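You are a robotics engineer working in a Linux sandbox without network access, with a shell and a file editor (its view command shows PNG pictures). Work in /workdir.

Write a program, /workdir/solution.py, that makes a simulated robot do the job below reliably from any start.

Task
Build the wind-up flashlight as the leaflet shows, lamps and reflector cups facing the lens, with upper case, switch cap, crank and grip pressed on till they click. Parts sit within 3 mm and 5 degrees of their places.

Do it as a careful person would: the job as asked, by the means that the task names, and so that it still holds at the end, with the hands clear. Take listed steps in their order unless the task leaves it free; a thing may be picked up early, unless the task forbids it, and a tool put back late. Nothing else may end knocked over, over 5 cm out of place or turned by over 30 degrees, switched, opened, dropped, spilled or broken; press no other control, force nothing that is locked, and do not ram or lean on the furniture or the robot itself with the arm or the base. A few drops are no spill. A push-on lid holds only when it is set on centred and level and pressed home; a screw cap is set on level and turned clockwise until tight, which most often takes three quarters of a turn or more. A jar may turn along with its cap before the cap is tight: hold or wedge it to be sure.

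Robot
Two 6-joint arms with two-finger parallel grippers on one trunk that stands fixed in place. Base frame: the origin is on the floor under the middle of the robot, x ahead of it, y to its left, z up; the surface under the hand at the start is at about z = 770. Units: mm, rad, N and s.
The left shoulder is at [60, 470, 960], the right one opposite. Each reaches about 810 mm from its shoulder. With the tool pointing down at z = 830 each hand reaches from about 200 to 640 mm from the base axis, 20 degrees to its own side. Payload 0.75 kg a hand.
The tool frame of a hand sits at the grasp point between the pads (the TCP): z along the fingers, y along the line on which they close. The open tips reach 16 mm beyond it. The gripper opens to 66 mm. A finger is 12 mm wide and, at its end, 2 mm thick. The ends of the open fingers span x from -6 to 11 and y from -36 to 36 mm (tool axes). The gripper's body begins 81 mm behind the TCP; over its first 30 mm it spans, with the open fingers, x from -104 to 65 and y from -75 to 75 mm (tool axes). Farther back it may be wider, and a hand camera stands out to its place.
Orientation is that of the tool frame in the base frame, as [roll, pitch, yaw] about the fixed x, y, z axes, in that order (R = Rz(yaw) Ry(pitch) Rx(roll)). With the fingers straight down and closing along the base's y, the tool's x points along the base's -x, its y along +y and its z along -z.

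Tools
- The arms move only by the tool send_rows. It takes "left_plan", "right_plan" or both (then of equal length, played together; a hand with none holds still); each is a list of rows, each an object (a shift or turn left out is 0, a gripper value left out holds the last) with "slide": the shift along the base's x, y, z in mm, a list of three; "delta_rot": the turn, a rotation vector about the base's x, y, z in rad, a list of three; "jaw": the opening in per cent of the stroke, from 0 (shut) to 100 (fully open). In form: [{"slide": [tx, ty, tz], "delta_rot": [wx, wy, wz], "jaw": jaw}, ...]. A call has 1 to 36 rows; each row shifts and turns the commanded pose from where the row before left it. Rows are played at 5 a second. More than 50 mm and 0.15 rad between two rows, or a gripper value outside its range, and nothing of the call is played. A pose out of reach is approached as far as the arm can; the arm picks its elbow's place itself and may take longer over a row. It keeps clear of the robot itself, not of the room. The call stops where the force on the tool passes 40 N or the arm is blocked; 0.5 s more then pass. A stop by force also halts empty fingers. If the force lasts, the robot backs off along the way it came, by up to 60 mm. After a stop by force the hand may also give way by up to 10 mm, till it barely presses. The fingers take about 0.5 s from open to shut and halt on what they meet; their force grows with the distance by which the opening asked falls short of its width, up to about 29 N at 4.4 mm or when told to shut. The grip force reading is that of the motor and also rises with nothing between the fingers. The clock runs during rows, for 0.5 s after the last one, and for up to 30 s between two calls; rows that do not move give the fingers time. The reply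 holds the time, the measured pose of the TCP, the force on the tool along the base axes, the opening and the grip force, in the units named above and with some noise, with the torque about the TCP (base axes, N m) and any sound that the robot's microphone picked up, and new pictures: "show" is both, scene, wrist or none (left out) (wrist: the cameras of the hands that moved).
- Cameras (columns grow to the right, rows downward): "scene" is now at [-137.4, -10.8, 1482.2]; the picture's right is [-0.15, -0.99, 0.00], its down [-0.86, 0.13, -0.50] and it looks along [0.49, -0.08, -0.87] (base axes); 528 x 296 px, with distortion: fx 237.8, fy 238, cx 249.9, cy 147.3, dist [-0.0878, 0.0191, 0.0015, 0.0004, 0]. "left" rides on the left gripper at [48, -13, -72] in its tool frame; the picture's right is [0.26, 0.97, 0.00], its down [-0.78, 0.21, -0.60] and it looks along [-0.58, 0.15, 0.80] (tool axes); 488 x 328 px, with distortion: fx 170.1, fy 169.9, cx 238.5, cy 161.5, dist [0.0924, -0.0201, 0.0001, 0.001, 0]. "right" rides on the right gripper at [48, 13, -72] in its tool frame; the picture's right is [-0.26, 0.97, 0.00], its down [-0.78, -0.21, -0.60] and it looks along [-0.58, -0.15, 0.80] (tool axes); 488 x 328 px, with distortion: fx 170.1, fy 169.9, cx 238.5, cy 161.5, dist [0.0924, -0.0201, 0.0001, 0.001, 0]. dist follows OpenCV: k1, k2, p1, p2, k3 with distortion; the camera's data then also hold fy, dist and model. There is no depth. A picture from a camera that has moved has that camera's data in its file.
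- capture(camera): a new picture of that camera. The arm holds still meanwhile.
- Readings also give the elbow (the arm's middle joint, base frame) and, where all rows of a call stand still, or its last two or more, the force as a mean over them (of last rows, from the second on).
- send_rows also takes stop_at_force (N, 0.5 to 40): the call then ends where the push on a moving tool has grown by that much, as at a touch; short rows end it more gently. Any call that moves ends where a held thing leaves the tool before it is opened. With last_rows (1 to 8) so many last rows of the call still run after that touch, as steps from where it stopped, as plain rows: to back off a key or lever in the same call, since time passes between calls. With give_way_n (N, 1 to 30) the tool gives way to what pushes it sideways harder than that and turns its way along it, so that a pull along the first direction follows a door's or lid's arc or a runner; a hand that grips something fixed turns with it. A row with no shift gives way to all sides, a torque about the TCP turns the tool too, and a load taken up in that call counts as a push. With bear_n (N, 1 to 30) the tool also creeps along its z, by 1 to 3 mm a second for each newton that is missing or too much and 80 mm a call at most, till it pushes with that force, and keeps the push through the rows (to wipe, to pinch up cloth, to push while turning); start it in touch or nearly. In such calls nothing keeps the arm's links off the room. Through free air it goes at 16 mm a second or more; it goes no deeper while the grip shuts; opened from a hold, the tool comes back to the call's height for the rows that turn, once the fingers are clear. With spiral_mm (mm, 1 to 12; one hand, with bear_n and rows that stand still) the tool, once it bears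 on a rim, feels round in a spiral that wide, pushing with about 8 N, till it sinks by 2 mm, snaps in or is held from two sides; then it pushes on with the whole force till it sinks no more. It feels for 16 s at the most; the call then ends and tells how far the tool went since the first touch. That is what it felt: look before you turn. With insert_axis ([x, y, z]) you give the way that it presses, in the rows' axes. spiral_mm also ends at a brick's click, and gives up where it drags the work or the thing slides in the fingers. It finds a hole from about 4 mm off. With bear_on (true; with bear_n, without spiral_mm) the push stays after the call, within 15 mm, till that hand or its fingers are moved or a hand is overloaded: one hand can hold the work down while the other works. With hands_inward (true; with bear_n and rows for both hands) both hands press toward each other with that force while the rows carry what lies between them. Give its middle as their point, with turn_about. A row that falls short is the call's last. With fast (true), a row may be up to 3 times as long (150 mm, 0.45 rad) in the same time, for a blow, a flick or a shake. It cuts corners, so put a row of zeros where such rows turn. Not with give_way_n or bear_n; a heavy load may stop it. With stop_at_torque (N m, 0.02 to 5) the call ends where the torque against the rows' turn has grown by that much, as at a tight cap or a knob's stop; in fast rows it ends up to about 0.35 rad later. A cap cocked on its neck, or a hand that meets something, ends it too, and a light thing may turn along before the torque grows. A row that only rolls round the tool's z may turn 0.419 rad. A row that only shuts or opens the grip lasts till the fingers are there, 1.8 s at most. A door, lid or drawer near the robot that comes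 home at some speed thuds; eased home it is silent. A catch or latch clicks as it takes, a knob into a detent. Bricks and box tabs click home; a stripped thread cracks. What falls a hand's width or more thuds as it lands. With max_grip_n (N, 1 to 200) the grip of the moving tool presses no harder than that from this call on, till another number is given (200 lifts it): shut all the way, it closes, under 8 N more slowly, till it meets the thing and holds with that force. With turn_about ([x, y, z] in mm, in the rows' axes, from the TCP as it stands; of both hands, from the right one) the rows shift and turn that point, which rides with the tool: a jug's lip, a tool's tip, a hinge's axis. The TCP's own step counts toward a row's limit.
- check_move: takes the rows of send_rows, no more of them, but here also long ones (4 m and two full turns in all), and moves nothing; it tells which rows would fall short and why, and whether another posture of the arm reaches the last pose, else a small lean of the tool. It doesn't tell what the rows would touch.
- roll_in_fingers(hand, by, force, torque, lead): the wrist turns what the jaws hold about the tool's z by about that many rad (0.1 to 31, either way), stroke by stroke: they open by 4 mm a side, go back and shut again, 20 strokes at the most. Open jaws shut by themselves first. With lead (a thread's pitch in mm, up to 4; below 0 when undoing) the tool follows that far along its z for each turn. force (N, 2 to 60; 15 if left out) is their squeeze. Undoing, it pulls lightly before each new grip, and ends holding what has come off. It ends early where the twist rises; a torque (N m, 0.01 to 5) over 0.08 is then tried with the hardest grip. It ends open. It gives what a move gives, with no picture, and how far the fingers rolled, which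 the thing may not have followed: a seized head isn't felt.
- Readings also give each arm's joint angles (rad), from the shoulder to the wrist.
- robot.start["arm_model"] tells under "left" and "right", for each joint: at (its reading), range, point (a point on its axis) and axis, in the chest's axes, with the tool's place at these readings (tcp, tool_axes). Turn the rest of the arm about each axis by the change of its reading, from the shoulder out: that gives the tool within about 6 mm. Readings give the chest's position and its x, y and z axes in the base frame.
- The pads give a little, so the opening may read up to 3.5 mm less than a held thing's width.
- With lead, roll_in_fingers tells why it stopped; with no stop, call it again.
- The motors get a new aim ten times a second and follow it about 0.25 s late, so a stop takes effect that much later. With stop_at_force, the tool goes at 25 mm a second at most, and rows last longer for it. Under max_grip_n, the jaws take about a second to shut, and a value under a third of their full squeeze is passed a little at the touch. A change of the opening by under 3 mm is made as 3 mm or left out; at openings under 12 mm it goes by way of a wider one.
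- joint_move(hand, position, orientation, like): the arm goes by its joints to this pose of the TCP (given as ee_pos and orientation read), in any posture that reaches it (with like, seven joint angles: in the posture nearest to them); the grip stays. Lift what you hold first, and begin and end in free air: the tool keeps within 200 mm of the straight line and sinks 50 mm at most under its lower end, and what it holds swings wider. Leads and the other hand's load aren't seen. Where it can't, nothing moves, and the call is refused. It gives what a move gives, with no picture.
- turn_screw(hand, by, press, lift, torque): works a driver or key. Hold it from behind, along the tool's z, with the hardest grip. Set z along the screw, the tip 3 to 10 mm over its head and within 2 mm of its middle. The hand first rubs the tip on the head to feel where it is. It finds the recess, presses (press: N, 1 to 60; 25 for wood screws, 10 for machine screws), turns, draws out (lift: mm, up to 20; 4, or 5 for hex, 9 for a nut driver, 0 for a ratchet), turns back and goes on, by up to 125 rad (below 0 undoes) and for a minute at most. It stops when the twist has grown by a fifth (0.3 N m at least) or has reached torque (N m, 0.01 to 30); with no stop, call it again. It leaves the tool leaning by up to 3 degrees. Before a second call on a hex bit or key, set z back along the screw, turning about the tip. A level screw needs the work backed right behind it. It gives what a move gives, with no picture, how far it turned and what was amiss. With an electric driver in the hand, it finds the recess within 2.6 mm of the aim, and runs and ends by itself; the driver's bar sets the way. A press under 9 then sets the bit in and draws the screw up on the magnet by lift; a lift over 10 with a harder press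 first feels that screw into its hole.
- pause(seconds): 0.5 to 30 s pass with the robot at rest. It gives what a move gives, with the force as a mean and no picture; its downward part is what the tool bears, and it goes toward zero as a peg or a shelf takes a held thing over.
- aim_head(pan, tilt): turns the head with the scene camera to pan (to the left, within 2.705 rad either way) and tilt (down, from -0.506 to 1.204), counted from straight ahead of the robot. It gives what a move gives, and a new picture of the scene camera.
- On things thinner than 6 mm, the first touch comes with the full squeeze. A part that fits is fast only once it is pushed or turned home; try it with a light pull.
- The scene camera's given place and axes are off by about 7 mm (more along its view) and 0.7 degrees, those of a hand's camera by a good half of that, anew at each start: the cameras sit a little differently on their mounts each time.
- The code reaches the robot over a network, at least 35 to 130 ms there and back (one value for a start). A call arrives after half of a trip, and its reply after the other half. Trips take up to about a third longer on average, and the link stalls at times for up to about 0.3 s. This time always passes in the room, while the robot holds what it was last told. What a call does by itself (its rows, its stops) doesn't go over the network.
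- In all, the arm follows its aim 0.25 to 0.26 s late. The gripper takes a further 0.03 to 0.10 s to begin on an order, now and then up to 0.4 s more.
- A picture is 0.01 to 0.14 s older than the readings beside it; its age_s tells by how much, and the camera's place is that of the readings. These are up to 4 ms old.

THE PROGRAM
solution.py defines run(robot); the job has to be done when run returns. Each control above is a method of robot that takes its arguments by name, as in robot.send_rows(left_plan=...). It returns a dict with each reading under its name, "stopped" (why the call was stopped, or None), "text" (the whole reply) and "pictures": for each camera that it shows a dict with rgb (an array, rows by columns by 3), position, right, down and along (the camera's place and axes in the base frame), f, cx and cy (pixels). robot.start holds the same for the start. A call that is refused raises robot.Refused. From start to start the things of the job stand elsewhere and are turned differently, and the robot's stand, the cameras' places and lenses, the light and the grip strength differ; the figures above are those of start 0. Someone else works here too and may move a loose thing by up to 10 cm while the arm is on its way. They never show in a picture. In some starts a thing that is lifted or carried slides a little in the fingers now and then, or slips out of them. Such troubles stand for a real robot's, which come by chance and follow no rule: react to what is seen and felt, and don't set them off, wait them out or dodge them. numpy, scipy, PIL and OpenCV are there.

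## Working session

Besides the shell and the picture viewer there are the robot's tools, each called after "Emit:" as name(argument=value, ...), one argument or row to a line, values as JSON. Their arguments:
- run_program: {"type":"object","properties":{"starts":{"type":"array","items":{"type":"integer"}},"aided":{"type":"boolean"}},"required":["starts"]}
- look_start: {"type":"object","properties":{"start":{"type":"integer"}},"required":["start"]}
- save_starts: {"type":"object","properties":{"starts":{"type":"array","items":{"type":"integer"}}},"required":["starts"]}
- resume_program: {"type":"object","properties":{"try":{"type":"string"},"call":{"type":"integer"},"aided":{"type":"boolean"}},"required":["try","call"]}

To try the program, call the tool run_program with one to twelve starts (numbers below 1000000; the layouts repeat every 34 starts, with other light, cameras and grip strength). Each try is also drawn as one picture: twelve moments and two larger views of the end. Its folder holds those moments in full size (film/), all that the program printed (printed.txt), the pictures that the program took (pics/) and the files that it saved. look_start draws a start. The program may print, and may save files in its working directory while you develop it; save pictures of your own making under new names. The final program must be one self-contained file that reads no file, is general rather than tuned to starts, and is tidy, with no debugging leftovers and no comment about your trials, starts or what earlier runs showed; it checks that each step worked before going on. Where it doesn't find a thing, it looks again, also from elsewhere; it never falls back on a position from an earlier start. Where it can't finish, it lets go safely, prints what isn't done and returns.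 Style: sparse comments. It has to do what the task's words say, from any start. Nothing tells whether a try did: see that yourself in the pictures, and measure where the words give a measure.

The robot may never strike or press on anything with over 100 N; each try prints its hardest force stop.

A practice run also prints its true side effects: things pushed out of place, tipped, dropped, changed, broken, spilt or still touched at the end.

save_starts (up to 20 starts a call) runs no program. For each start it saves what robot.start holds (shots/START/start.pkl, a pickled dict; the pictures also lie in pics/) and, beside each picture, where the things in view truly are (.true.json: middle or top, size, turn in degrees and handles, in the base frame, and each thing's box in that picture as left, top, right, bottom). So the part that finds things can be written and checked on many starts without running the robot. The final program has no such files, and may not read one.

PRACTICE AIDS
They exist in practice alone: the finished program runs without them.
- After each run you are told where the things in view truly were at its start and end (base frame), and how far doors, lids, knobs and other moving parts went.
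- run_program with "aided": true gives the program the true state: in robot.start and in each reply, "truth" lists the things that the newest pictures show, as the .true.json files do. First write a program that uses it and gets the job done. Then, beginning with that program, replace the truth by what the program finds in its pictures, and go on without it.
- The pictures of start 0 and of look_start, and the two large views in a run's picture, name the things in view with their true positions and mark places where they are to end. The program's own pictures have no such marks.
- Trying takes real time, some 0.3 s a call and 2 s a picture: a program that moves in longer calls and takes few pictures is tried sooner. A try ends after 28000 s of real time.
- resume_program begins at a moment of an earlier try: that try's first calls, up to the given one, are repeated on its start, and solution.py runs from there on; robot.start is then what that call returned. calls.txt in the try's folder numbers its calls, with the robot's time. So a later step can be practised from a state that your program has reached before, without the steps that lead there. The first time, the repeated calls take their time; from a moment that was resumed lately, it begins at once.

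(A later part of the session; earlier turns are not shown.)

```bash
cd /workdir; ls; wc -l src/*.py
```

```text
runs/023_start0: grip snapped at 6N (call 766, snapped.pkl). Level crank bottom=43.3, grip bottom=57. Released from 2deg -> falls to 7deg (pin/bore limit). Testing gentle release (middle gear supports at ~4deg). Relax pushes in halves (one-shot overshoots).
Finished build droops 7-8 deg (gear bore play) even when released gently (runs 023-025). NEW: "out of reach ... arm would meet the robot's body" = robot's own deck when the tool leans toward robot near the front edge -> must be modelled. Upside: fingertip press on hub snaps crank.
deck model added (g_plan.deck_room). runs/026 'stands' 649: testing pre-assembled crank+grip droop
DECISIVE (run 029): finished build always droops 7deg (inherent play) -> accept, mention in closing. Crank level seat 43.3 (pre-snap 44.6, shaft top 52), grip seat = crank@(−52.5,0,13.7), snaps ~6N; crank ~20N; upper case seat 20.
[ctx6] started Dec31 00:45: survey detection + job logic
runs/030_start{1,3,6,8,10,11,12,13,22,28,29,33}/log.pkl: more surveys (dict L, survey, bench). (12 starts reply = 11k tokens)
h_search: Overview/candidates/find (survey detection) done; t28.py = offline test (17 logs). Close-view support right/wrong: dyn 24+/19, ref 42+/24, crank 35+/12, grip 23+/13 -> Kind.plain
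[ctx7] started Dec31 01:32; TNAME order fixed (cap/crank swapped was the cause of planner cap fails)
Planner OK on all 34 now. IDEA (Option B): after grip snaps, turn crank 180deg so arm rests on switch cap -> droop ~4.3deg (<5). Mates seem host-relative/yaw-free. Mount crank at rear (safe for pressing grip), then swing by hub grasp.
[ctx8] started Dec31 01:48. i_job rewritten (untested at start). harness = rig.py (logs to log.txt, ovN.png, sK.pkl)
__pycache__
bench.pkl
boot.py
calib_bench.py
calib_bench2.py
calib_case.py
calib_finger.py
calib_parts.py
case_cal.pkl
crops.py
dev.py
e1.py
e10.py
e2.py
e3.py
e4.py
e5.py
e6.py
e7.py
e8.py
e9.py
ed.py
endpics.py
endtruth.py
final_045.py
final_052.py
findcase.py
fingers.pkl
hooktest.py
hooktest2.py
kin.py
kinfit.py
layouts.json
lib0.py
lint.py
log.txt
lq.sh
lv.py
mat.py
mk.sh
mont.py
off.py
pics
pm.py
probe.py
res176.py
revpics.py
rig.py
runs
safetest.py
sheet.py
shots
solution.py
src
src_032
src_035b
src_041
src_044
src_045
src_052
src_ctx13a
src_ctx6
src_old
start0
stub.py
t1.py
t10.py
t11.py
t12.py
t13.py
t14.py
t15.py
t16.py
t17.py
t18.py
t19.py
t2.py
t20.py
t21.py
t22.py
t23.py
t24.py
t25.py
t26.py
t27.py
t28.py
t29.py
t3.py
t30.py
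t31.py
t32.py
t33.py
t34.py
t35.py
t36.py
t37.py
t38.py
t39.py
t4.py
t40.py
t41.py
t42.py
t43.py
t44.py
t45.py
t46.py
t47.py
t48.py
t49.py
t5.py
t50.py
t51.py
t52.py
t53.py
t54.py
t55.py
t56.py
t57.py
t58.py
t59.py
t6.py
t60.py
t61.py
t62.py
t63.py
t64.py
t65.py
t66.py
t67.py
t68.py
t69.py
t7.py
t70.py
t71.py
t72.py
t73.py
t74.py
t75.py
t76.py
t77.py
t78.py
t79.py
t8.py
t80.py
t81.py
t82.py
t83.py
t8b.py
t9.py
tab.py
up.py
v
views.pkl
xp.py
zoom.py
    84 src/a_geom.py
   128 src/b_shape.py
   293 src/c_view.py
   186 src/d_models.py
   128 src/e_kinematics.py
   235 src/f_arm.py
   268 src/g_plan.py
   256 src/h_search.py
   821 src/i_job.py
  2399 total
```

```bash
cd /workdir; cat src/i_job.py | head -430
```

```text
# ---------------------------------------------------------------- keeping track of the bench

class Missing(Exception):
    """Something that cannot be found; the job ends."""


class Part:
    """felt: the hand has just left it where it is thought to be; odds: the log odds that it is that way round;
    dislike: extra costs of grasps already tried."""

    def __init__(self, name, kind, host=None, place=I4):
        self.name, self.kind, self.host, self.place = name, kind, host, place
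        self.pose, self.built, self.snapped, self.felt, self.odds = None, False, False, False, 0.0
        self.dislike = np.zeros((2, len(kind.grasps)))

    @property
    def centre(self):
        return apply(self.pose, self.kind.middle)

    @property
    def seat(self):
        T = self.host.pose @ self.place
        return frame(self.place[:3, :3], T[:3, 3]) if self.host.kind.spins else T

    def misplacement(self):
        """How far the part is beside its seat and above it, and by how many degrees it is turned."""
        D = inv(self.seat) @ self.pose @ self.kind.turns
        off, axes = apply(D[0], self.kind.middle) - self.kind.middle, [2] if self.kind.spins else [0, 1, 2]
        return norm(off[:2]), off[2], np.arccos(np.clip(D[:, axes, axes].min(1).max(), -1, 1)) / DEG

    def sits(self, leniency=1.0):
        """The pictures tell the tilt of a small part only roughly, but one that is perched on its seat is well off."""
        beside, above, turned = self.misplacement()
        return np.hypot(beside, above) < 2.3 * leniency and turned < (3.5 + 70 / self.kind.radius) * leniency

    def is_engaged(self):
        beside, above, turned = self.misplacement()
        return beside < 5 and above < self.kind.entry - 1 and turned < 16

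    def is_on_case(self):
        return self.pose is not None and (np.abs(self.centre[:2]) < [78, 30]).all()


def kit():
    """The parts by name, as far as the leaflet and the fixtures tell where they are."""
    parts = {'lower case': Part('lower case', LOWER_CASE)}
    for name, kind, host, place in STEPS:
        parts[name] = Part(name, kind, parts[host], place)
    for name, x in zip(('lower case', 'lamp board', 'lens'), (0, *HOLDERS)):
        parts[name].pose = shift(x)
    return parts


# Where each arm looks on its side of the bench, and from which direction.
SURVEY = [(30, -30, (0, -0.5, 1)), (20, 0, (0.7, 0, 1)), (60, 0, (-0.4, -0.5, 1)), (60, -130, (0.3, 0.3, 1)),
          (200, -130, (0, -0.3, 1)), (310, -110, (-0.3, 0, 1)), (290, 20, (0, -0.4, 1)), (230, 65, (-0.2, -0.3, 1)),
          (150, 30, (0.4, -0.3, 1))]


class Workshop:
    """The robot at its bench: it keeps track of the arms, the cameras and the parts."""

    def __init__(self, robot):
        self.robot, self.kit = robot, kit()
        self.arms = [Arm(robot, name) for name in ('left', 'right')]
        self.parts = [self.kit[step[0]] for step in STEPS]
        self.active, self.views, self.strays, self.random = None, [], [], np.random.default_rng(0)

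    def bodies(self, *but):
        return [(p.kind.shape, p.pose) for p in self.parts if p.pose is not None and p not in but]

    def bench(self, *but):
        return [(FIXTURES if any(p.kind is LOWER_CASE for p in but) else BENCH, I4)]

    def scenery(self, *but):
        return self.bench(*but) + [(TABLE_TOP, I4)] + self.bodies(*but)

    def terrain(self, *but):
        return Terrain(self.bench(*but) + self.bodies(*but) + self.strays)

    @property
    def case(self):
        return self.kit['upper case' if self.kit['upper case'].snapped else 'lower case']

    def topmost(self, part):
        """The last of the parts that lie over a part in the case, or that part itself."""
        for other in self.parts[self.parts.index(part) + 1:]:
            if part.is_on_case() and other.is_on_case():
                if norm((other.centre - part.centre)[:2]) < (other.kind.size[0] + part.kind.size[0]) / 2:
                    return self.topmost(other)
        return part

    def go(self, arm, T, jaw, terrain, load=np.zeros((0, 3)), spare=0):
        points = np.vstack([finger_points(max(arm.width, jaw or 0))[::7], BODY, load])
        for _ in range(2):
            arm.travel(T, lambda S: terrain.lift(shift(z=-spare) @ S, points) if terrain else 0, jaw)
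            if norm(gap(T, arm.pose) * [1, 1, 1, 200, 200, 200]) < 30:
                return
        raise Trouble(f'the {arm.name} arm does not get there')

    def park(self, arm):
        T = arm.calibration.room @ frame(DOWN, (300, -430 * arm.side, 1000))
        self.go(arm, T, 66, self.terrain() if arm.calibration.room is not I4 else None)

    def use(self, arm):
        if self.active not in (None, arm):
            self.park(self.active)
        self.active = arm

    def find_bench(self):
        for arm in self.arms:
            self.park(arm)
        for pan, tilt in (0, 1.0), (0, 0.85), (0.25, 0.95), (-0.25, 0.95):
            bench = bench_in(self.robot.aim_head(pan=pan, tilt=tilt)['pictures']['scene'])
            if bench is not None:
                for arm in self.arms:
                    arm.calibration.room = inv(bench)
                return
        raise Missing('the lower case was not found')

    def loosen(self, mm):
        for arm in self.arms:
            arm.calibration.loosen(mm)

    def place_view(self, arm, shot, tries=2, learn=True, held=()):
        """The view of a shot, placed by the bench that it shows, and how well that fits; it also calibrates the arm."""
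        origin = np.zeros(3)
        T, doubt = arm.calibration.expect(shot[1], origin)
        view = arm.view(*shot)
        view.bodies += [(shape, inv(arm.mount) @ H) for shape, H in held]
        others = self.scenery()[1:]
        fit = hunt([view], BENCH, I4, inv(doubt), others, tries)
        if learn and fit.score < 0.35:
            pushed = np.diag([1, 1, 0, 0, 0, MAT_LEVER ** -2]) * 7 ** 2
            wide = hunt([view], BENCH, I4, inv(doubt + pushed), others, 8)
            if wide.score > max(1.2 * fit.score + 0.03, 0.27):
                fit = wide
                self.loosen(7)
        if fit.score > 0.15:
            view.pose = inv(fit.T) @ view.pose
            if learn:
                arm.calibration.learn(shot[1], origin, inv(fit.T) @ T, inv(fit.info))
        return view, fit.score

    def look(self, arm, held=()):
        return self.place_view(arm, arm.shot(), held=held)[0]

    def survey_shots(self, arm, vary=0.0):
        self.use(arm)
        terrain, shots, mirror = self.terrain(), [], np.array([arm.side, 1, 1])
        for x, y, wish in SURVEY:
            change = self.random.normal(size=(2, 3)) * [[20, 20, 0], [0.3, 0.3, 0]] * vary
            target, wish = np.array([[x, y, 0], wish]) * mirror + change
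            T = lookout(arm, terrain, target, 205, wish, 60)[0]
            if T is not None:
                with suppress(Trouble):
                    self.go(arm, T, 66, terrain, spare=45)
                    shots.append(arm.shot())
        return shots

    def calibrate(self, arm):
        """Surveys the arm's side of the bench and learns the arm's errors from it; returns the views."""
        blank = arm.calibration
        for vary in 0, 1, 1:
            shots, results = self.survey_shots(arm, vary), []
            arm.find_fingers(shots)
            for first in range(3):
                arm.calibration = deepcopy(blank)
                order = shots[first:3] + shots[:first] + shots[3:]
                scores = [self.place_view(arm, shot, (32, 12, 8, 4)[min(k, 3)])[1] for k, shot in enumerate(order)]
                results.append((np.mean(scores[:4]), arm.calibration))
                if results[-1][0] > 0.36:
                    break
            score, arm.calibration = max(results, key=lambda r: r[0])
            if score > 0.2:
                return [self.place_view(arm, shot, learn=False)[0] for shot in shots]
            arm.calibration = blank
        raise Missing(f'the {arm.name} camera does not find the bench')

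    def survey(self):
        return [self.place_view(arm, shot)[0] for arm in self.arms for shot in self.survey_shots(arm, 1)]

    def take_stock(self, views):
        """Checks where the loose parts are thought to be, and looks for those that are not there."""
        loose = [self.kit[name] for name in EASIEST_TO_TELL if not self.kit[name].built]
        for part in loose:
            nearest = [] if part.pose is None else nearest_views(views, part.centre, 3)
            if nearest and self.fit(part, nearest, 2, 3).support < 0.55 * part.kind.plain:
                part.pose = None
        for part in loose:
            if part.pose is None:
                fit = find(part.kind, views, self.bodies())
                part.pose = fit and fit.T

    def close_views(self, centre, bearings=(0, 100, -100, 180, 50, -50), distance=140):
        """Three views of a place from different sides."""
        terrain, views, eyes = self.terrain(), [], []
        first = self.active if abs(centre[0]) < 80 else self.arms[int(centre[0] > 0)]
        for arm in sorted(self.arms, key=lambda arm: arm is not first):
            home = unit((apply(arm.calibration.room, shoulder(arm.side)) - centre) * [1, 1, 0])
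            for bearing in bearings:
                T = lookout(arm, terrain, centre, distance, rot(EZ * bearing * DEG) @ home * 0.75 + EZ, 25)[0]
                if T is None or any(norm((T @ arm.mount)[:3, 3] - eye) < 40 for eye in eyes):
                    continue
                self.use(arm)
                eyes.append((T @ arm.mount)[:3, 3])
                with suppress(Trouble):
                    self.go(arm, T, 66, terrain)
                    views.append(self.look(arm))
                if len(views) == 3:
                    break
            if len(views) > 1:
                self.views = views
                return views
        raise Trouble('the place cannot be seen')

    def more_views(self, centre):
        with suppress(Trouble):
            return self.close_views(centre, (50, -50, 140, -140, 0), 112)
        return []

    def is_free(self, kind, T):
        """Looks whether anything unknown lies where a part is to be put down, and keeps that in mind."""
        known = len(self.strays)
        with suppress(Trouble):
            for mask, _ in Overview(self.close_views(apply(T, kind.middle)), self.bodies()).blobs():
                cells = Overview.CELLS[mask]
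                if (np.abs(apply(inv(T), cells) - kind.middle) < kind.size / 2 + 10).all(1).any():
                    self.strays.append((Shape([box(*zip(cells.min(0), cells.max(0) + 25 * EZ), VOID)], 1000), I4))
        return len(self.strays) == known

    def fit(self, part, views, mm, degrees, tries=1, T=None):
        """A fit of a part near the pose T, or near where it is thought to be."""
        T = part.pose if T is None else T
        return hunt(views, part.kind.shape, T, about(spread(mm, degrees), T[:3, :3] @ part.kind.middle), self.scenery(part), tries)

    def find_crank(self, views):
        """The crank turns on its shaft at a touch, so it is looked for all the way round."""
        crank = self.kit['crank']
        info, others = spread(1.5, [3, 3, 7]), self.scenery(crank, self.kit['grip'])
        around = [frame(rot(EZ * a * DEG), crank.seat[:3, 3]) @ turn(-5 * DEG * EY) for a in range(0, 360, 8)]
        stayed = hunt(views, CRANK.shape, crank.pose, info, others, 16)
        swung = max((Fit(views, CRANK.shape, T, info, others) for T in around), key=merit)
        fit = swung if merit(swung) > 1.15 * merit(stayed) else stayed
        if fit.support > 0.4 * CRANK.plain:
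            crank.pose = fit.T

    def refit_host(self, part, views):
        """The case is loose in its jig and takes along what is built into it; the crank has play of its own."""
        lower, case, crank = self.kit['lower case'], self.case, self.kit['crank']
        level = frame(rot(EZ * heading(case.pose)), (*case.pose[:2, 3], case.place[2, 3]))
        fit = hunt(views, case.kind.shape, level, spread([0.6, 0.6, 0.25], [0.3, 0.3, 0.6]), self.scenery(case))
        if fit.support > 0.4 * case.kind.plain:
            moved = fit.T @ inv(case.pose)
            for other in self.kit.values():
                if other.built or other in (lower, case):
                    other.pose = moved @ other.pose
        if part.host is not crank or not crank.built:
            return
        if len(views) > 1:
            self.find_crank(views)
        else:
            fit = hunt(views, CRANK.shape, crank.pose, spread([0.6, 0.6, 0.4], [1.5, 1.5, 4]), self.scenery(crank), 4)
            if fit.support > 0.4 * CRANK.plain:
                crank.pose = fit.T

    def astray(self, part, views):
        """Likely fits of a part that lies anyhow on the case; a round one may have fallen over."""
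        kind, others = part.kind, [(BENCH, I4)] + self.bodies(*(p for p in self.parts if not p.built))
        fits = [(self.fit(part, views, [8, 5, 6], 25, 96), 0.55)]
        for R in headings(kind, EX, np.pi / 4) * kind.spins:
            fits.append((self.fit(part, views, [8, 6, 3], 15, 24, frame(R, part.centre - R @ kind.middle)), 0.9))
        return [fit for fit, least in fits if fit.support > least * kind.plain and not intrudes(kind, fit.T, others, 2.5)]

    def track(self, part, views, least=0.5):
        """Fits a part that is on the case; whether it shows."""
        self.refit_host(part, views)
        plain, best = part.kind.plain, self.fit(part, views, [0.8, 0.8, 1.5], 2.5, 2)
        for T in [part.pose, part.seat] if part.kind is GRIP and part.host.built else [part.pose]:
            fit = self.fit(part, views, [3, 3, 4], 10, 16, T)
            if fit.support * min(fit.count / (best.count + 1), 1) ** 0.6 > max(1.25 * best.support + 0.02, 0.55 * plain):
                best = fit
        if best.support < 0.62 * plain and not part.built and not part.snapped:
            best = max([fit for fit in self.astray(part, views) if fit.support > 1.5 * best.support], key=merit, default=best)
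        if best.support > least * plain:
            part.pose = best.T
        return best.support > least * plain

    def inspect(self, part, centre, least=1.0):
        """Looks at a place from near by; whether the part rests there."""
        kind, views = part.kind, self.close_views(centre)
        rivals = [p for p in self.parts if not p.built and p.pose is not None and norm(p.centre - centre) < 12]
        others = self.scenery(part, *rivals)
        fit, stayed = locate(kind, views, centre, others, 4), False
        if part.pose is not None:
            fit = max(fit, polish(kind, views, self.fit(part, views, [2, 2, 1], 3), others, 3), key=merit)
            stayed = part.felt and norm(apply(fit.T, kind.middle) - part.centre) < 6
        doubted = [p for p in self.parts if not p.built and p.kind is not UPPER_CASE]
        if not convinces(kind, fit, 0.6 if stayed else least) or intrudes(kind, fit.T, self.bodies(part, *doubted)):
            return False
        if norm(apply(fit.T, kind.middle) - centre) > 22:
            part.pose, part.felt = fit.T, False
            return self.inspect(part, part.centre, least)
        if kind.wrong is not None:
            T, end = fit.T, kind.wrong[::-1]
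            odds = part.odds * np.round(end @ T[:3, :3].T @ part.pose[:3, :3] @ end) if stayed else 0.0
            fit, part.odds = right_way_round(kind, views, T, others, odds)
            if part.odds < 0.14:
                fit, part.odds = right_way_round(kind, views + self.more_views(apply(T, kind.middle)), T, others, odds)
        for rival in rivals:
            rival.pose = None
        part.pose = fit.T
        return True

    def seek(self, part):
        """Finds a part, looking ever more widely, as someone may have moved it; False if other parts hide it."""
        if part.is_on_case():
            views = self.close_views(part.centre)
            if self.track(part, views) or self.track(part, views + self.more_views(part.centre), 0.28 if part.felt else 0.45):
                return True
            if self.topmost(part) is not part:
                return False
        if part.pose is not None:
            if self.inspect(part, part.centre):
                return True
            part.pose, part.felt = None, False
            fit = find(part.kind, self.views, self.bodies())
            if fit and self.inspect(part, apply(fit.T, part.kind.middle)):
                return True
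        for least, count in (1.0, 3), (0.9, 5), (0.85, 7), (0.75, 4):
            views, tried = self.survey(), []
            self.take_stock(views)
            spots = [] if part.pose is None else [part.centre]
            spots += candidates(part.kind, views, self.bodies(part))[:count]
            spots += candidates(part.kind, views, self.bodies(*(p for p in self.parts if not p.built)))[:4]
            del views
            for spot in spots:
                if all(norm(spot - other) > 12 for other in tried):
                    tried.append(spot)
                    if self.inspect(part, spot, least):
                        return True
                    part.pose = None
        raise Missing(f'the {part.name} was not found')


# ---------------------------------------------------------------- handling the parts

class Builder(Workshop):
    """held: the part in the active hand, its pose there and the width by which it is held;
    reviewed: nothing has been set in or pressed since the mounted parts were looked over."""
    held, reviewed = None, False

    def hover(self, arm, T, tolerance=0.9):
        """Goes straight to a pose and sees to it that the tool is turned as asked."""
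        arm.line(T)
        for _ in range(3):
            if norm(gap(T, arm.pose)[3:]) > tolerance * DEG:
                arm.line(T)

    def holds(self, arm):
        return max(0.7, self.held[2] - 4.5) < arm.width < self.held[2] + 2.2

    def check_hold(self, arm):
        if not self.holds(arm):
            raise Trouble(f'the {self.held[0].name} is not in the fingers as it should be')

    def grasp(self, arm, part, G, width, graze=0):
        """Brings the fingers round a part by sight and shuts them."""
        kind, play = part.kind, TIGHT_PLAY if graze else PICK_PLAY
        overlap = np.clip(apply(part.pose, kind.shape.points)[:, 2].max() - apply(part.pose @ G, PAD)[2], 4, 12)
        self.use(arm)
        self.go(arm, shift(z=overlap + 26) @ part.pose @ G, np.clip(width + play, 4 + play, 66), self.terrain())
        for mm in 0.8, 0.4:
            fit = self.fit(part, [self.look(arm)], [mm, mm, 0.3], [1, 1, 0.5 + mm])
            if fit.count > 25 and fit.support < 0.35 * kind.plain:
                raise Trouble(f'the {part.name} is no longer there')
            part.pose = fit.T
            if mm > 0.5:
                self.hover(arm, shift(z=overlap + 9) @ part.pose @ G)
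        goal = apply(part.pose @ G, PAD)
        arm.settle(PAD, goal + EZ * (overlap + 2), 0.8, 4)
        to_ground = np.ptp(apply(part.pose, kind.shape.points)[:, 2]) < 6
        if arm.lower(PAD, goal, -2.5 if to_ground else 0.8) > 2.5 + 0.6 * graze:
            raise Trouble('the fingers are blocked')
        arm.ease()
        arm.settle(PAD, np.r_[goal[:2], apply(arm.pose, PAD)[2]] if to_ground else goal, 0.5, 3)
        miss = gap(inv(arm.pose) @ part.pose @ G @ shift(*PAD), shift(*PAD))
        arm.grip(0)
        self.held = part, nudge(shift(*PAD), miss * [1, 0, 1, 0, 1, 0]) @ shift(*-PAD) @ inv(G), width
        self.check_hold(arm)

    def convey(self, arm, T):
        part, H, _ = self.held
        self.go(arm, T, None, self.terrain(), apply(H, part.kind.shape.points[::5]))

    def hand_view(self, arm):
        part, H, _ = self.held
        view = self.look(arm, [(part.kind.shape, H)])
        view.bodies.pop()
        view.pose = arm.pose @ arm.mount
        return view

    def fit_held(self, arm, view, H, wide=False):
        """A fit of the held part near the pose H in the hand, and its weight as evidence."""
        part, tool = self.held[0], arm.pose
        mm, degrees, tries = ([3, 0.4, 3], [1.5, 10, 3], 16) if wide else ([0.5, 0.25, 0.4], [0.7, 1.7, 0.7], 1)
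        info = about(spread(mm, degrees, tool[:3, :3]), tool[:3, :3] @ (PAD - H[:3, 3]))
        fit = hunt([view], part.kind.shape, tool @ H, info, self.scenery(part), tries)
        return inv(tool) @ fit.T, (fit.support - 0.02 * wide) * fit.count ** 0.6

    def confirms(self, arm, H, rival):
        """Whether the held part also seems to sit at H rather than at a rival pose against another background."""
        start = arm.pose
        places = np.array([shift(x, y, 25) @ start for x, y in ((0, -50), (-45, -25), (45, -25), (-50, 0), (50, 0), (0, 0))])
        self.convey(arm, places[(strain(arm, places) + 0.5 * np.arange(len(places))).argmin()])
        view = self.hand_view(arm)
        weights = [self.fit_held(arm, view, S)[1] for S in (H, rival)]
        self.convey(arm, shift(z=14) @ start)
        self.hover(arm, start, 0.7)
        return weights[0] > 1.25 * weights[1]

    def in_hand(self, arm, host=False):
        """Looks how the part sits in the fingers, and with host where its seat is; returns how far it has slid."""
        part, H, width = self.held

        def distance(S):
            return np.abs(apply(S, part.kind.shape.points) - apply(H, part.kind.shape.points)).max()
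```

```bash
cd /workdir; cat src/i_job.py | tail -n +431
```

```text
        self.check_hold(arm)
        view = self.hand_view(arm)
        (now, weight), (slid, slid_weight) = (self.fit_held(arm, view, H, wide) for wide in (False, True))
        if slid_weight > 1.55 * weight and (distance(slid) < 2.5 or self.confirms(arm, slid, now)):
            now = slid
        self.held = part, now, width
        if host:
            view.bodies.append((part.kind.shape, inv(arm.mount) @ now))
            self.refit_host(part, [view])
        return distance(now)

    def carry(self, arm, T, options, offset, play, host=False):
        """Brings the held part to an offset from the pose T, or from a better one of options if it slides in the fingers."""
        part, H, width = self.held
        near, far = shift(*offset), shift(*offset + 14 * EZ)
        self.convey(arm, far @ T @ inv(H))
        for looks in range(5):
            before = part.seat if host else I4
            slid = self.in_hand(arm, host)
            H, moved = self.held[1], (part.seat if host else I4) @ inv(before)
            T, options = moved @ T, [(moved @ S, cost) for S, cost in options]
            if slid < 1.5 and looks:
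                return T
            if slid > 2:
                T = best_place(arm, part.kind, H, options, self.terrain(), width + play)
                if T is None:
                    break
                if norm(gap(T @ inv(H), arm.pose)[3:]) > 12 * DEG:
                    self.convey(arm, far @ T @ inv(H))
            self.hover(arm, near @ T @ inv(H), 0.7)
        raise Trouble(f'the {part.name} has slid in the fingers')

    def let_go(self, arm, play):
        part, H, width = self.held
        if arm.width > 0.7:
            part.pose = arm.pose @ H
        arm.ease()
        arm.grip(min(max(width, arm.width) + play + 0.5, 66))
        self.held = None
        self.loosen(1.0)
        arm.rise(18)

    def put_down(self, arm, T):
        T = self.carry(arm, T, [(shift(z=z) @ T, z) for z in (0, 2, 4)], 10 * EZ, PICK_PLAY)
        arm.lower(PAD, apply(T @ inv(self.held[1]), PAD), -0.3)
        self.held[0].felt = True
        self.let_go(arm, PICK_PLAY)

    def hook_over(self, arm, point, goal, depth):
        """Lowers the upper case tilted, so that its low wall shoves the loose plates clear of the other; whether it is in."""
        level = arm.pose

        def tilted(side, y, z):
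            R = rot(EX * side * 9 * DEG) @ level[:3, :3]
            return frame(R, goal + (0, side * y, z) - R @ point)

        sides = np.array([1, -1, 0])
        costs = strain(arm, np.array([tilted(side, 0, 12) for side in sides])) + [2, 2, 0] * self.random.random(3) + [0, 0, 12]
        side = sides[costs.argmin()]
        self.hover(arm, tilted(side, -3.5, 26))
        arm.settle(point, goal + (0, -3.5 * side, 21), 0.5)
        arm.lower(point, goal - 3.5 * side * EY, 16)
        for y in side * np.array([2.3, 2.8, 1.5]):
            arm.ease()
            arm.settle(point, goal + (0, y, 16.2), 0.6, 4)
            if arm.lower(point, goal + y * EY, 8.5) < 9.2:
                break
        else:
            return False
        arm.line(tilted(0, 0, 7.5))
        arm.settle(point, goal + 6.5 * EZ, 0.6, 3)
        return arm.lower(point, goal, depth) < 5

    def descend(self, arm, point, goal, depth):
        """Lowers a point of the held part to a depth over its seat, feeling for the way in; whether it is in."""
        kind, snaps = self.held[0].kind, arm.snaps
        caught = max(min(kind.entry - 2 - kind.give, 0.62 * kind.entry), depth + 1)
        if kind.aside.any():
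            arm.settle(point, goal + 0.7 * kind.aside + EZ * (kind.entry + 1.5), 1.0, 3)
        arm.settle(point, goal + EZ * (kind.entry + 1.8), 0.35)
        heights = [np.inf, arm.lower(point, goal, depth - 0.7 * kind.give, kind.entry - 1.5 - kind.give)]
        while caught < heights[-1] < heights[-2] - 1.5 and arm.snaps == snaps:
            arm.feel_round(3.5)
            heights.append(apply(arm.pose, point)[2] - goal[2])
        return heights[-1] <= caught and abs(apply(arm.pose, point)[0] - goal[0]) < 4.5 or arm.snaps > snaps

    def push_grip(self, arm, point, seat):
        """Leads the crank by the grip to the middle of the cap, off which it tends to slide, and pushes; whether it snapped."""
        snaps, middle = arm.snaps, self.kit['crank'].seat[1, 3]
        for _ in range(3):
            arm.ease()
            here = apply(arm.pose, point)
            if abs(here[1] - middle) > 13:
                break
            with suppress(Trouble):
                arm.settle(point, np.array([here[0], middle, here[2] + 0.5]), 1.0, 4)
            arm.lower(point, np.array([here[0], middle, seat]), -GRIP.give - 1, force=7)
            if arm.snaps > snaps or arm.push(point, 31, seat - 2.5 - 2 * GRIP.give):
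                break
        return arm.snaps > snaps

    def insert(self, arm, T):
        """Sets the held part into its seat and pushes it home."""
        part, snaps = self.held[0], arm.snaps
        kind, self.reviewed = part.kind, False

        def rise():
            return apply(T, kind.middle)[2] - apply(part.seat, kind.middle)[2]

        def mark(X):
            """The point of the tool that is to meet the seat's point X, and that place."""
            point = apply(self.held[1] @ inv(T) @ shift(z=rise()) @ part.seat, X)
            return point, apply(part.seat, X + EZ * kind.entry) - EZ * kind.entry

        for _ in range(2 if kind is UPPER_CASE else 3):
            T = self.carry(arm, T, seats(part), kind.aside + EZ * (kind.entry + 9 - rise()), SEAT_PLAY, True)
            point, goal = mark(kind.nose)
            engaged = (self.hook_over if kind is UPPER_CASE else self.descend)(arm, point, goal, rise())
            self.check_hold(arm)
            if engaged:
                break
            arm.ease()
            self.loosen(1.0)
            arm.rise(max(goal[2] + kind.entry + 8 - apply(arm.pose, point)[2], 6))
        else:
            part.odds -= 1.2 * kind.spins
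            raise Trouble(f'the {part.name} does not find its seat')
        point, goal = mark(np.zeros(3))
        if arm.snaps > snaps:
            part.snapped = kind.clicks
        elif kind is GRIP:
            part.snapped = self.push_grip(arm, point, goal[2])
            swing = (apply(arm.pose, point) - goal) * EY
            T, goal = shift(*swing) @ T, goal + swing
        else:
            if apply(arm.pose, point)[2] - goal[2] > rise() + 1.5 + kind.clicks:
                arm.lower(point, goal, rise(), np.inf, 8)
            part.snapped = kind.clicks and (arm.snaps > snaps or arm.push(point, 31, goal[2] - 2.5))
        part.felt = self.holds(arm) and norm(apply(arm.pose, point) - goal - EZ * rise()) < 9
        self.let_go(arm, SEAT_PLAY)
        part.pose = shift(z=-rise()) @ T

    def press(self, part):
        """Presses a part home with the shut fingertips; whether there was room to."""
        kind, terrain = part.kind, self.terrain()
        top = apply(part.pose, kind.top) if kind.clicks else part.centre + kind.top - kind.middle
        poses = LOOKOUTS.copy()
        poses[:, :3, 3] = top + EZ * 3 - poses[:, :3, :3] @ PAD
        choices = [cheapest(poses, strain(arm, poses) + (arm is not self.active), lambda T: terrain.crowding(T, 0))
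                   for arm in self.arms]
        arm, (T, _) = min(zip(self.arms, choices), key=lambda choice: choice[1][1])
        if T is None:
            return False
        self.reviewed = False
        self.use(arm)
        self.go(arm, shift(z=22) @ T, 0, terrain)
        self.look(arm)
        self.hover(arm, shift(z=8) @ T)
        self.look(arm)
        tips = PAD + np.array([[-4.85, 0, 0], [4.85, 0, 0]])
        lowness = np.exp(-(tips - PAD) @ T[2, :3] / 0.7)
        point, snaps = lowness @ tips / lowness.sum(), arm.snaps
        depth = -max(part.misplacement()[1], 0) - 3 - kind.give
        arm.settle(point, top + EZ * 3)
        height = arm.lower(point, top, depth, 0, 7)
        if kind.clicks and not part.snapped:
            part.snapped = arm.snaps > snaps or height > depth + 0.4 and arm.push(point, 33, top[2] + depth - 2)
        arm.ease()
        self.loosen(1.0)
        arm.rise(15)
        return True

    def drags_case(self, arm, height):
        """Whether the case has come along with the held part, which was lifted by a height."""
        (part, H, _), case = self.held, self.case
        view = arm.view(*arm.shot())
        view.bodies.append((part.kind.shape, inv(arm.mount) @ H))

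        def fit_at(S, degrees):
            others = [(FIXTURES, I4)] + [(shape, S @ T) for shape, T in self.bodies(part, case)]
            return hunt([view], case.kind.shape, S @ case.pose, spread(0.8, degrees), others, 4)

        stayed, lifted = fit_at(I4, 0.5), fit_at(shift(z=height), 2)
        return lifted.count > 40 and lifted.support > max(1.3 * stayed.support, 0.5 * case.kind.plain)

    def move(self, part, goals):
        """Makes one move of a part toward one of goals; None stands for its seat."""
        for graze in 0, 0.5, 2, 4:
            move = plan(self.arms, part, goals or seats(part), self.terrain(part), graze)
            if move is not None:
                break
        else:
            return False
        k, grasp, part.pose, T, last = move
        arm, width, to_seat = self.arms[k], part.kind.widths[grasp], last and not goals
        if not to_seat and len(self.strays) < 4 and not self.is_free(part.kind, T):
            return True
        part.dislike[k, grasp] += 1.0
        part.dislike[k, part.kind.widths == width] += 0.7
        self.grasp(arm, part, part.kind.grasps[grasp], width, graze)
        start, part.felt = apply(arm.pose, PAD), False
        arm.rise(max(part.kind.entry + 5, 12) if part.is_on_case() else 12)
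        if not self.holds(arm):
            if arm.width > 0.7:
                arm.lower(PAD, start, 2)
            raise Trouble(f'the {part.name} has slipped')
        if part.is_on_case() and self.drags_case(arm, apply(arm.pose, PAD)[2] - start[2]):
            part.dislike[:, part.kind.widths == width] += 2
            arm.lower(PAD, start, 0)
            raise Trouble(f'the {part.name} is stuck in the case')
        part.pose = None
        if to_seat:
            self.insert(arm, T)
        else:
            self.put_down(arm, T)
        return True

    def put_aside(self, part):
        part.built = False
        self.seek(part)
        return self.move(part, resting_places(part.kind, self.terrain()))

    def make_room(self, part):
        """Takes away the loose part that lies nearest to one that cannot be reached."""
        self.strays = []
        near = [p for p in self.parts if not p.built and p is not part and p.pose is not None
                and norm(p.centre - part.centre) < p.kind.radius + part.kind.radius + 45]
        if not any(map(self.put_aside, sorted(near, key=lambda p: norm(p.centre - part.centre) - p.kind.radius)[:2])):
            raise Trouble(f'the {part.name} cannot be grasped')

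    def advance(self, part):
        """One move toward a part's seat, or a step that has to come before that."""
        top, closing = self.topmost(part), part.kind is UPPER_CASE
        if part.is_on_case() and not part.kind.clicks:
            self.level_case()
        if top is not part or closing and part.is_on_case():
            if not self.put_aside(top):
                raise Trouble(f'the {top.name} cannot be taken off')
        elif (closing or part is self.kit['small gear']) and not self.reviewed:
            self.review(part)
        elif not self.move(part, None):
            self.make_room(part)

    def free_hand(self):
        """After a mishap: lifts the hand clear and puts down what it still holds."""
        arm = self.active
        near = self.terrain().clearance(arm.pose[None], finger_points(arm.width))[0] < 3
        if self.held is None:
            if near or arm.force > arm.TOUCH:
                arm.ease()
                arm.rise(25)
            return
        part, H, width = self.held
        arm.grip(0)
        if part.pose is not None or arm.width < 0.7 or near and not self.holds(arm):
            pose, under = part.pose, apply(arm.pose, PAD) * [1, 1, 0]
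            self.let_go(arm, SEAT_PLAY if part.is_on_case() else PICK_PLAY)
            part.pose = set_down(part.kind, np.eye(3), under) if pose is None else pose
            return
        arm.ease()
        arm.rise(12)
        terrain, R = self.terrain(), (arm.pose @ H)[:3, :3]
        hanging = [(shift(z=z) @ set_down(part.kind, R, spot), 6 + z / 2)
                   for spot in terrain.free_spots(20) for z in (0, 4, 10, 18)]
        T = best_place(arm, part.kind, H, resting_places(part.kind, terrain) + hanging, terrain, arm.width + PICK_PLAY)
        if T is None:
            raise Trouble(f'there is no room to put the {part.name} down')
        self.convey(arm, shift(z=15) @ T @ inv(H))
        arm.lower(PAD, apply(T @ inv(H), PAD), -0.3)
        part.felt = self.holds(arm)
        self.let_go(arm, PICK_PLAY)

    def build(self, part):
        """Goes on with a part until it is seen in its seat, or has clicked."""
        part.built, pressed, self.strays = False, False, []
        for _ in range(28 if part.kind.clicks else 16):
            try:
                self.free_hand()
                if part.snapped:
                    self.track(part, self.close_views(part.centre))
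                    part.built = True
                elif part.kind is GRIP and not self.crank_is_home():
                    continue
                else:
                    part.built = self.seek(part) and not part.kind.clicks and part.sits()
                if part.built:
                    return
                pressed = not pressed and part.is_engaged() and self.press(part)
                if not pressed:
                    self.advance(part)
            except Trouble as trouble:
                print(f'{part.name}: {trouble}')
        raise Missing(f'the {part.name} does not go into its place')

    def lead(self, part, motions, riders=()):
        """Takes a part where it is and leads it through some motions, with the parts that ride along."""
        k, grasp, part.pose = plan_stroke(self.arms, part, motions, self.terrain(part))
        arm = self.arms[k]
        part.dislike[k, grasp] += 0.5
        self.grasp(arm, part, part.kind.grasps[grasp], part.kind.widths[grasp])
        holds = [inv(arm.pose) @ rider.pose for rider in riders]
        for T in motions @ arm.pose:
            arm.line(T, free=False)
            arm.step(PAD, apply(T, PAD), free=False)
            for rider, H in zip(riders, holds):
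                rider.pose = arm.pose @ H
        self.let_go(arm, PICK_PLAY)

    def level_case(self):
        """Sets the lower case back if the last views show that it has ridden up on a rail of its jig."""
        case = copy(self.kit['lower case'])
        fit = hunt(self.views, case.kind.shape, I4, spread([1.5, 3, 3], [5, 1.5, 1]), self.scenery(case), 16)
        if fit.support > 0.6 * case.kind.plain and (fit.T[2, 3] > 2.2 or angle(fit.T[:3, 2], EZ) > 4 * DEG):
            case.pose, downhill = fit.T, 1.3 * np.clip(fit.T[:2, 2] / 0.02, -1, 1)
            self.lead(case, np.array([shift(*downhill - fit.T[:2, 3], 1), shift(*downhill, 0.5) @ inv(fit.T)]))
            raise Trouble('the lower case had tipped in its jig')

    def review(self, cover):
        """Before a part covers the earlier ones: builds anew what has come out of its seat."""
        inner = self.parts[:self.parts.index(cover)]
        for x in -30, 50:
            views = self.close_views(np.array([x, 0, 20.0]))
            self.level_case()
            for part in inner:
                if part.built and abs(part.centre[0] - x) < 40:
                    part.built = self.track(part, views) and part.sits(1.5)
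        for part in inner:
            if not part.built:
                self.build(part)
        self.reviewed = True

    def swing_crank(self, by):
        """Takes the crank, by its grip if that is fast, lifts its arm level and winds it on by an angle."""
        crank, grip = self.kit['crank'], self.kit['grip']
        level = frame(rot(EZ * heading(crank.pose)), crank.seat[:3, 3])
        path = [level @ turn(EZ * a) for a in np.linspace(0, by, 2 + int(abs(by) / 0.2))]
        motions = np.array(path + [path[-1] @ turn(-3 * DEG * EY)]) @ inv(crank.pose)
        self.lead(grip if grip.snapped else crank, motions, [crank])

    def crank_is_home(self):
        """Whether the crank's arm lies on the switch cap; if not, it is swung toward it."""
        crank, grip = self.kit['crank'], self.kit['grip']
        if not self.reviewed:
            self.refit_host(grip, self.close_views(crank.centre))
        if grip.snapped:
            grip.pose = grip.seat
        left = wrap(heading(self.kit['upper case'].pose) + np.pi - heading(crank.pose))
        self.reviewed = abs(left) < 9 * DEG
        if not self.reviewed:
            self.swing_crank(np.clip(left, -0.9, 0.9))
        return self.reviewed

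    def rest_crank(self):
        """Sees to it that the crank's arm lies on the switch cap and its hub is down."""
        crank = self.kit['crank']
        for _ in range(8):
            try:
                self.free_hand()
                if self.crank_is_home() and (angle(crank.pose[:3, 2], EZ) < 5.3 * DEG or not self.press(crank)):
                    return
            except Trouble as trouble:
                print(f'crank: {trouble}')
        raise Missing('the crank does not rest on the switch cap')

    def work(self):
        self.find_bench()
        self.take_stock(sum((self.calibrate(arm) for arm in self.arms), []))
        for part in self.parts:
            self.build(part)
        self.rest_crank()

    def withdraw(self):
        for _ in range(2):
            with suppress(Trouble):
                self.free_hand()
        for _ in range(2):
            with suppress(Trouble):
                if self.active:
                    self.park(self.active)
                return


def run(robot):
    builder = Builder(robot)
    try:
        builder.work()
        print('The flashlight is built.')
    except (Trouble, Missing) as trouble:
        print(f'Stopped: {trouble}. Not mounted:', ', '.join(p.name for p in builder.parts if not p.built) or 'nothing')
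    finally:
        builder.withdraw()
```

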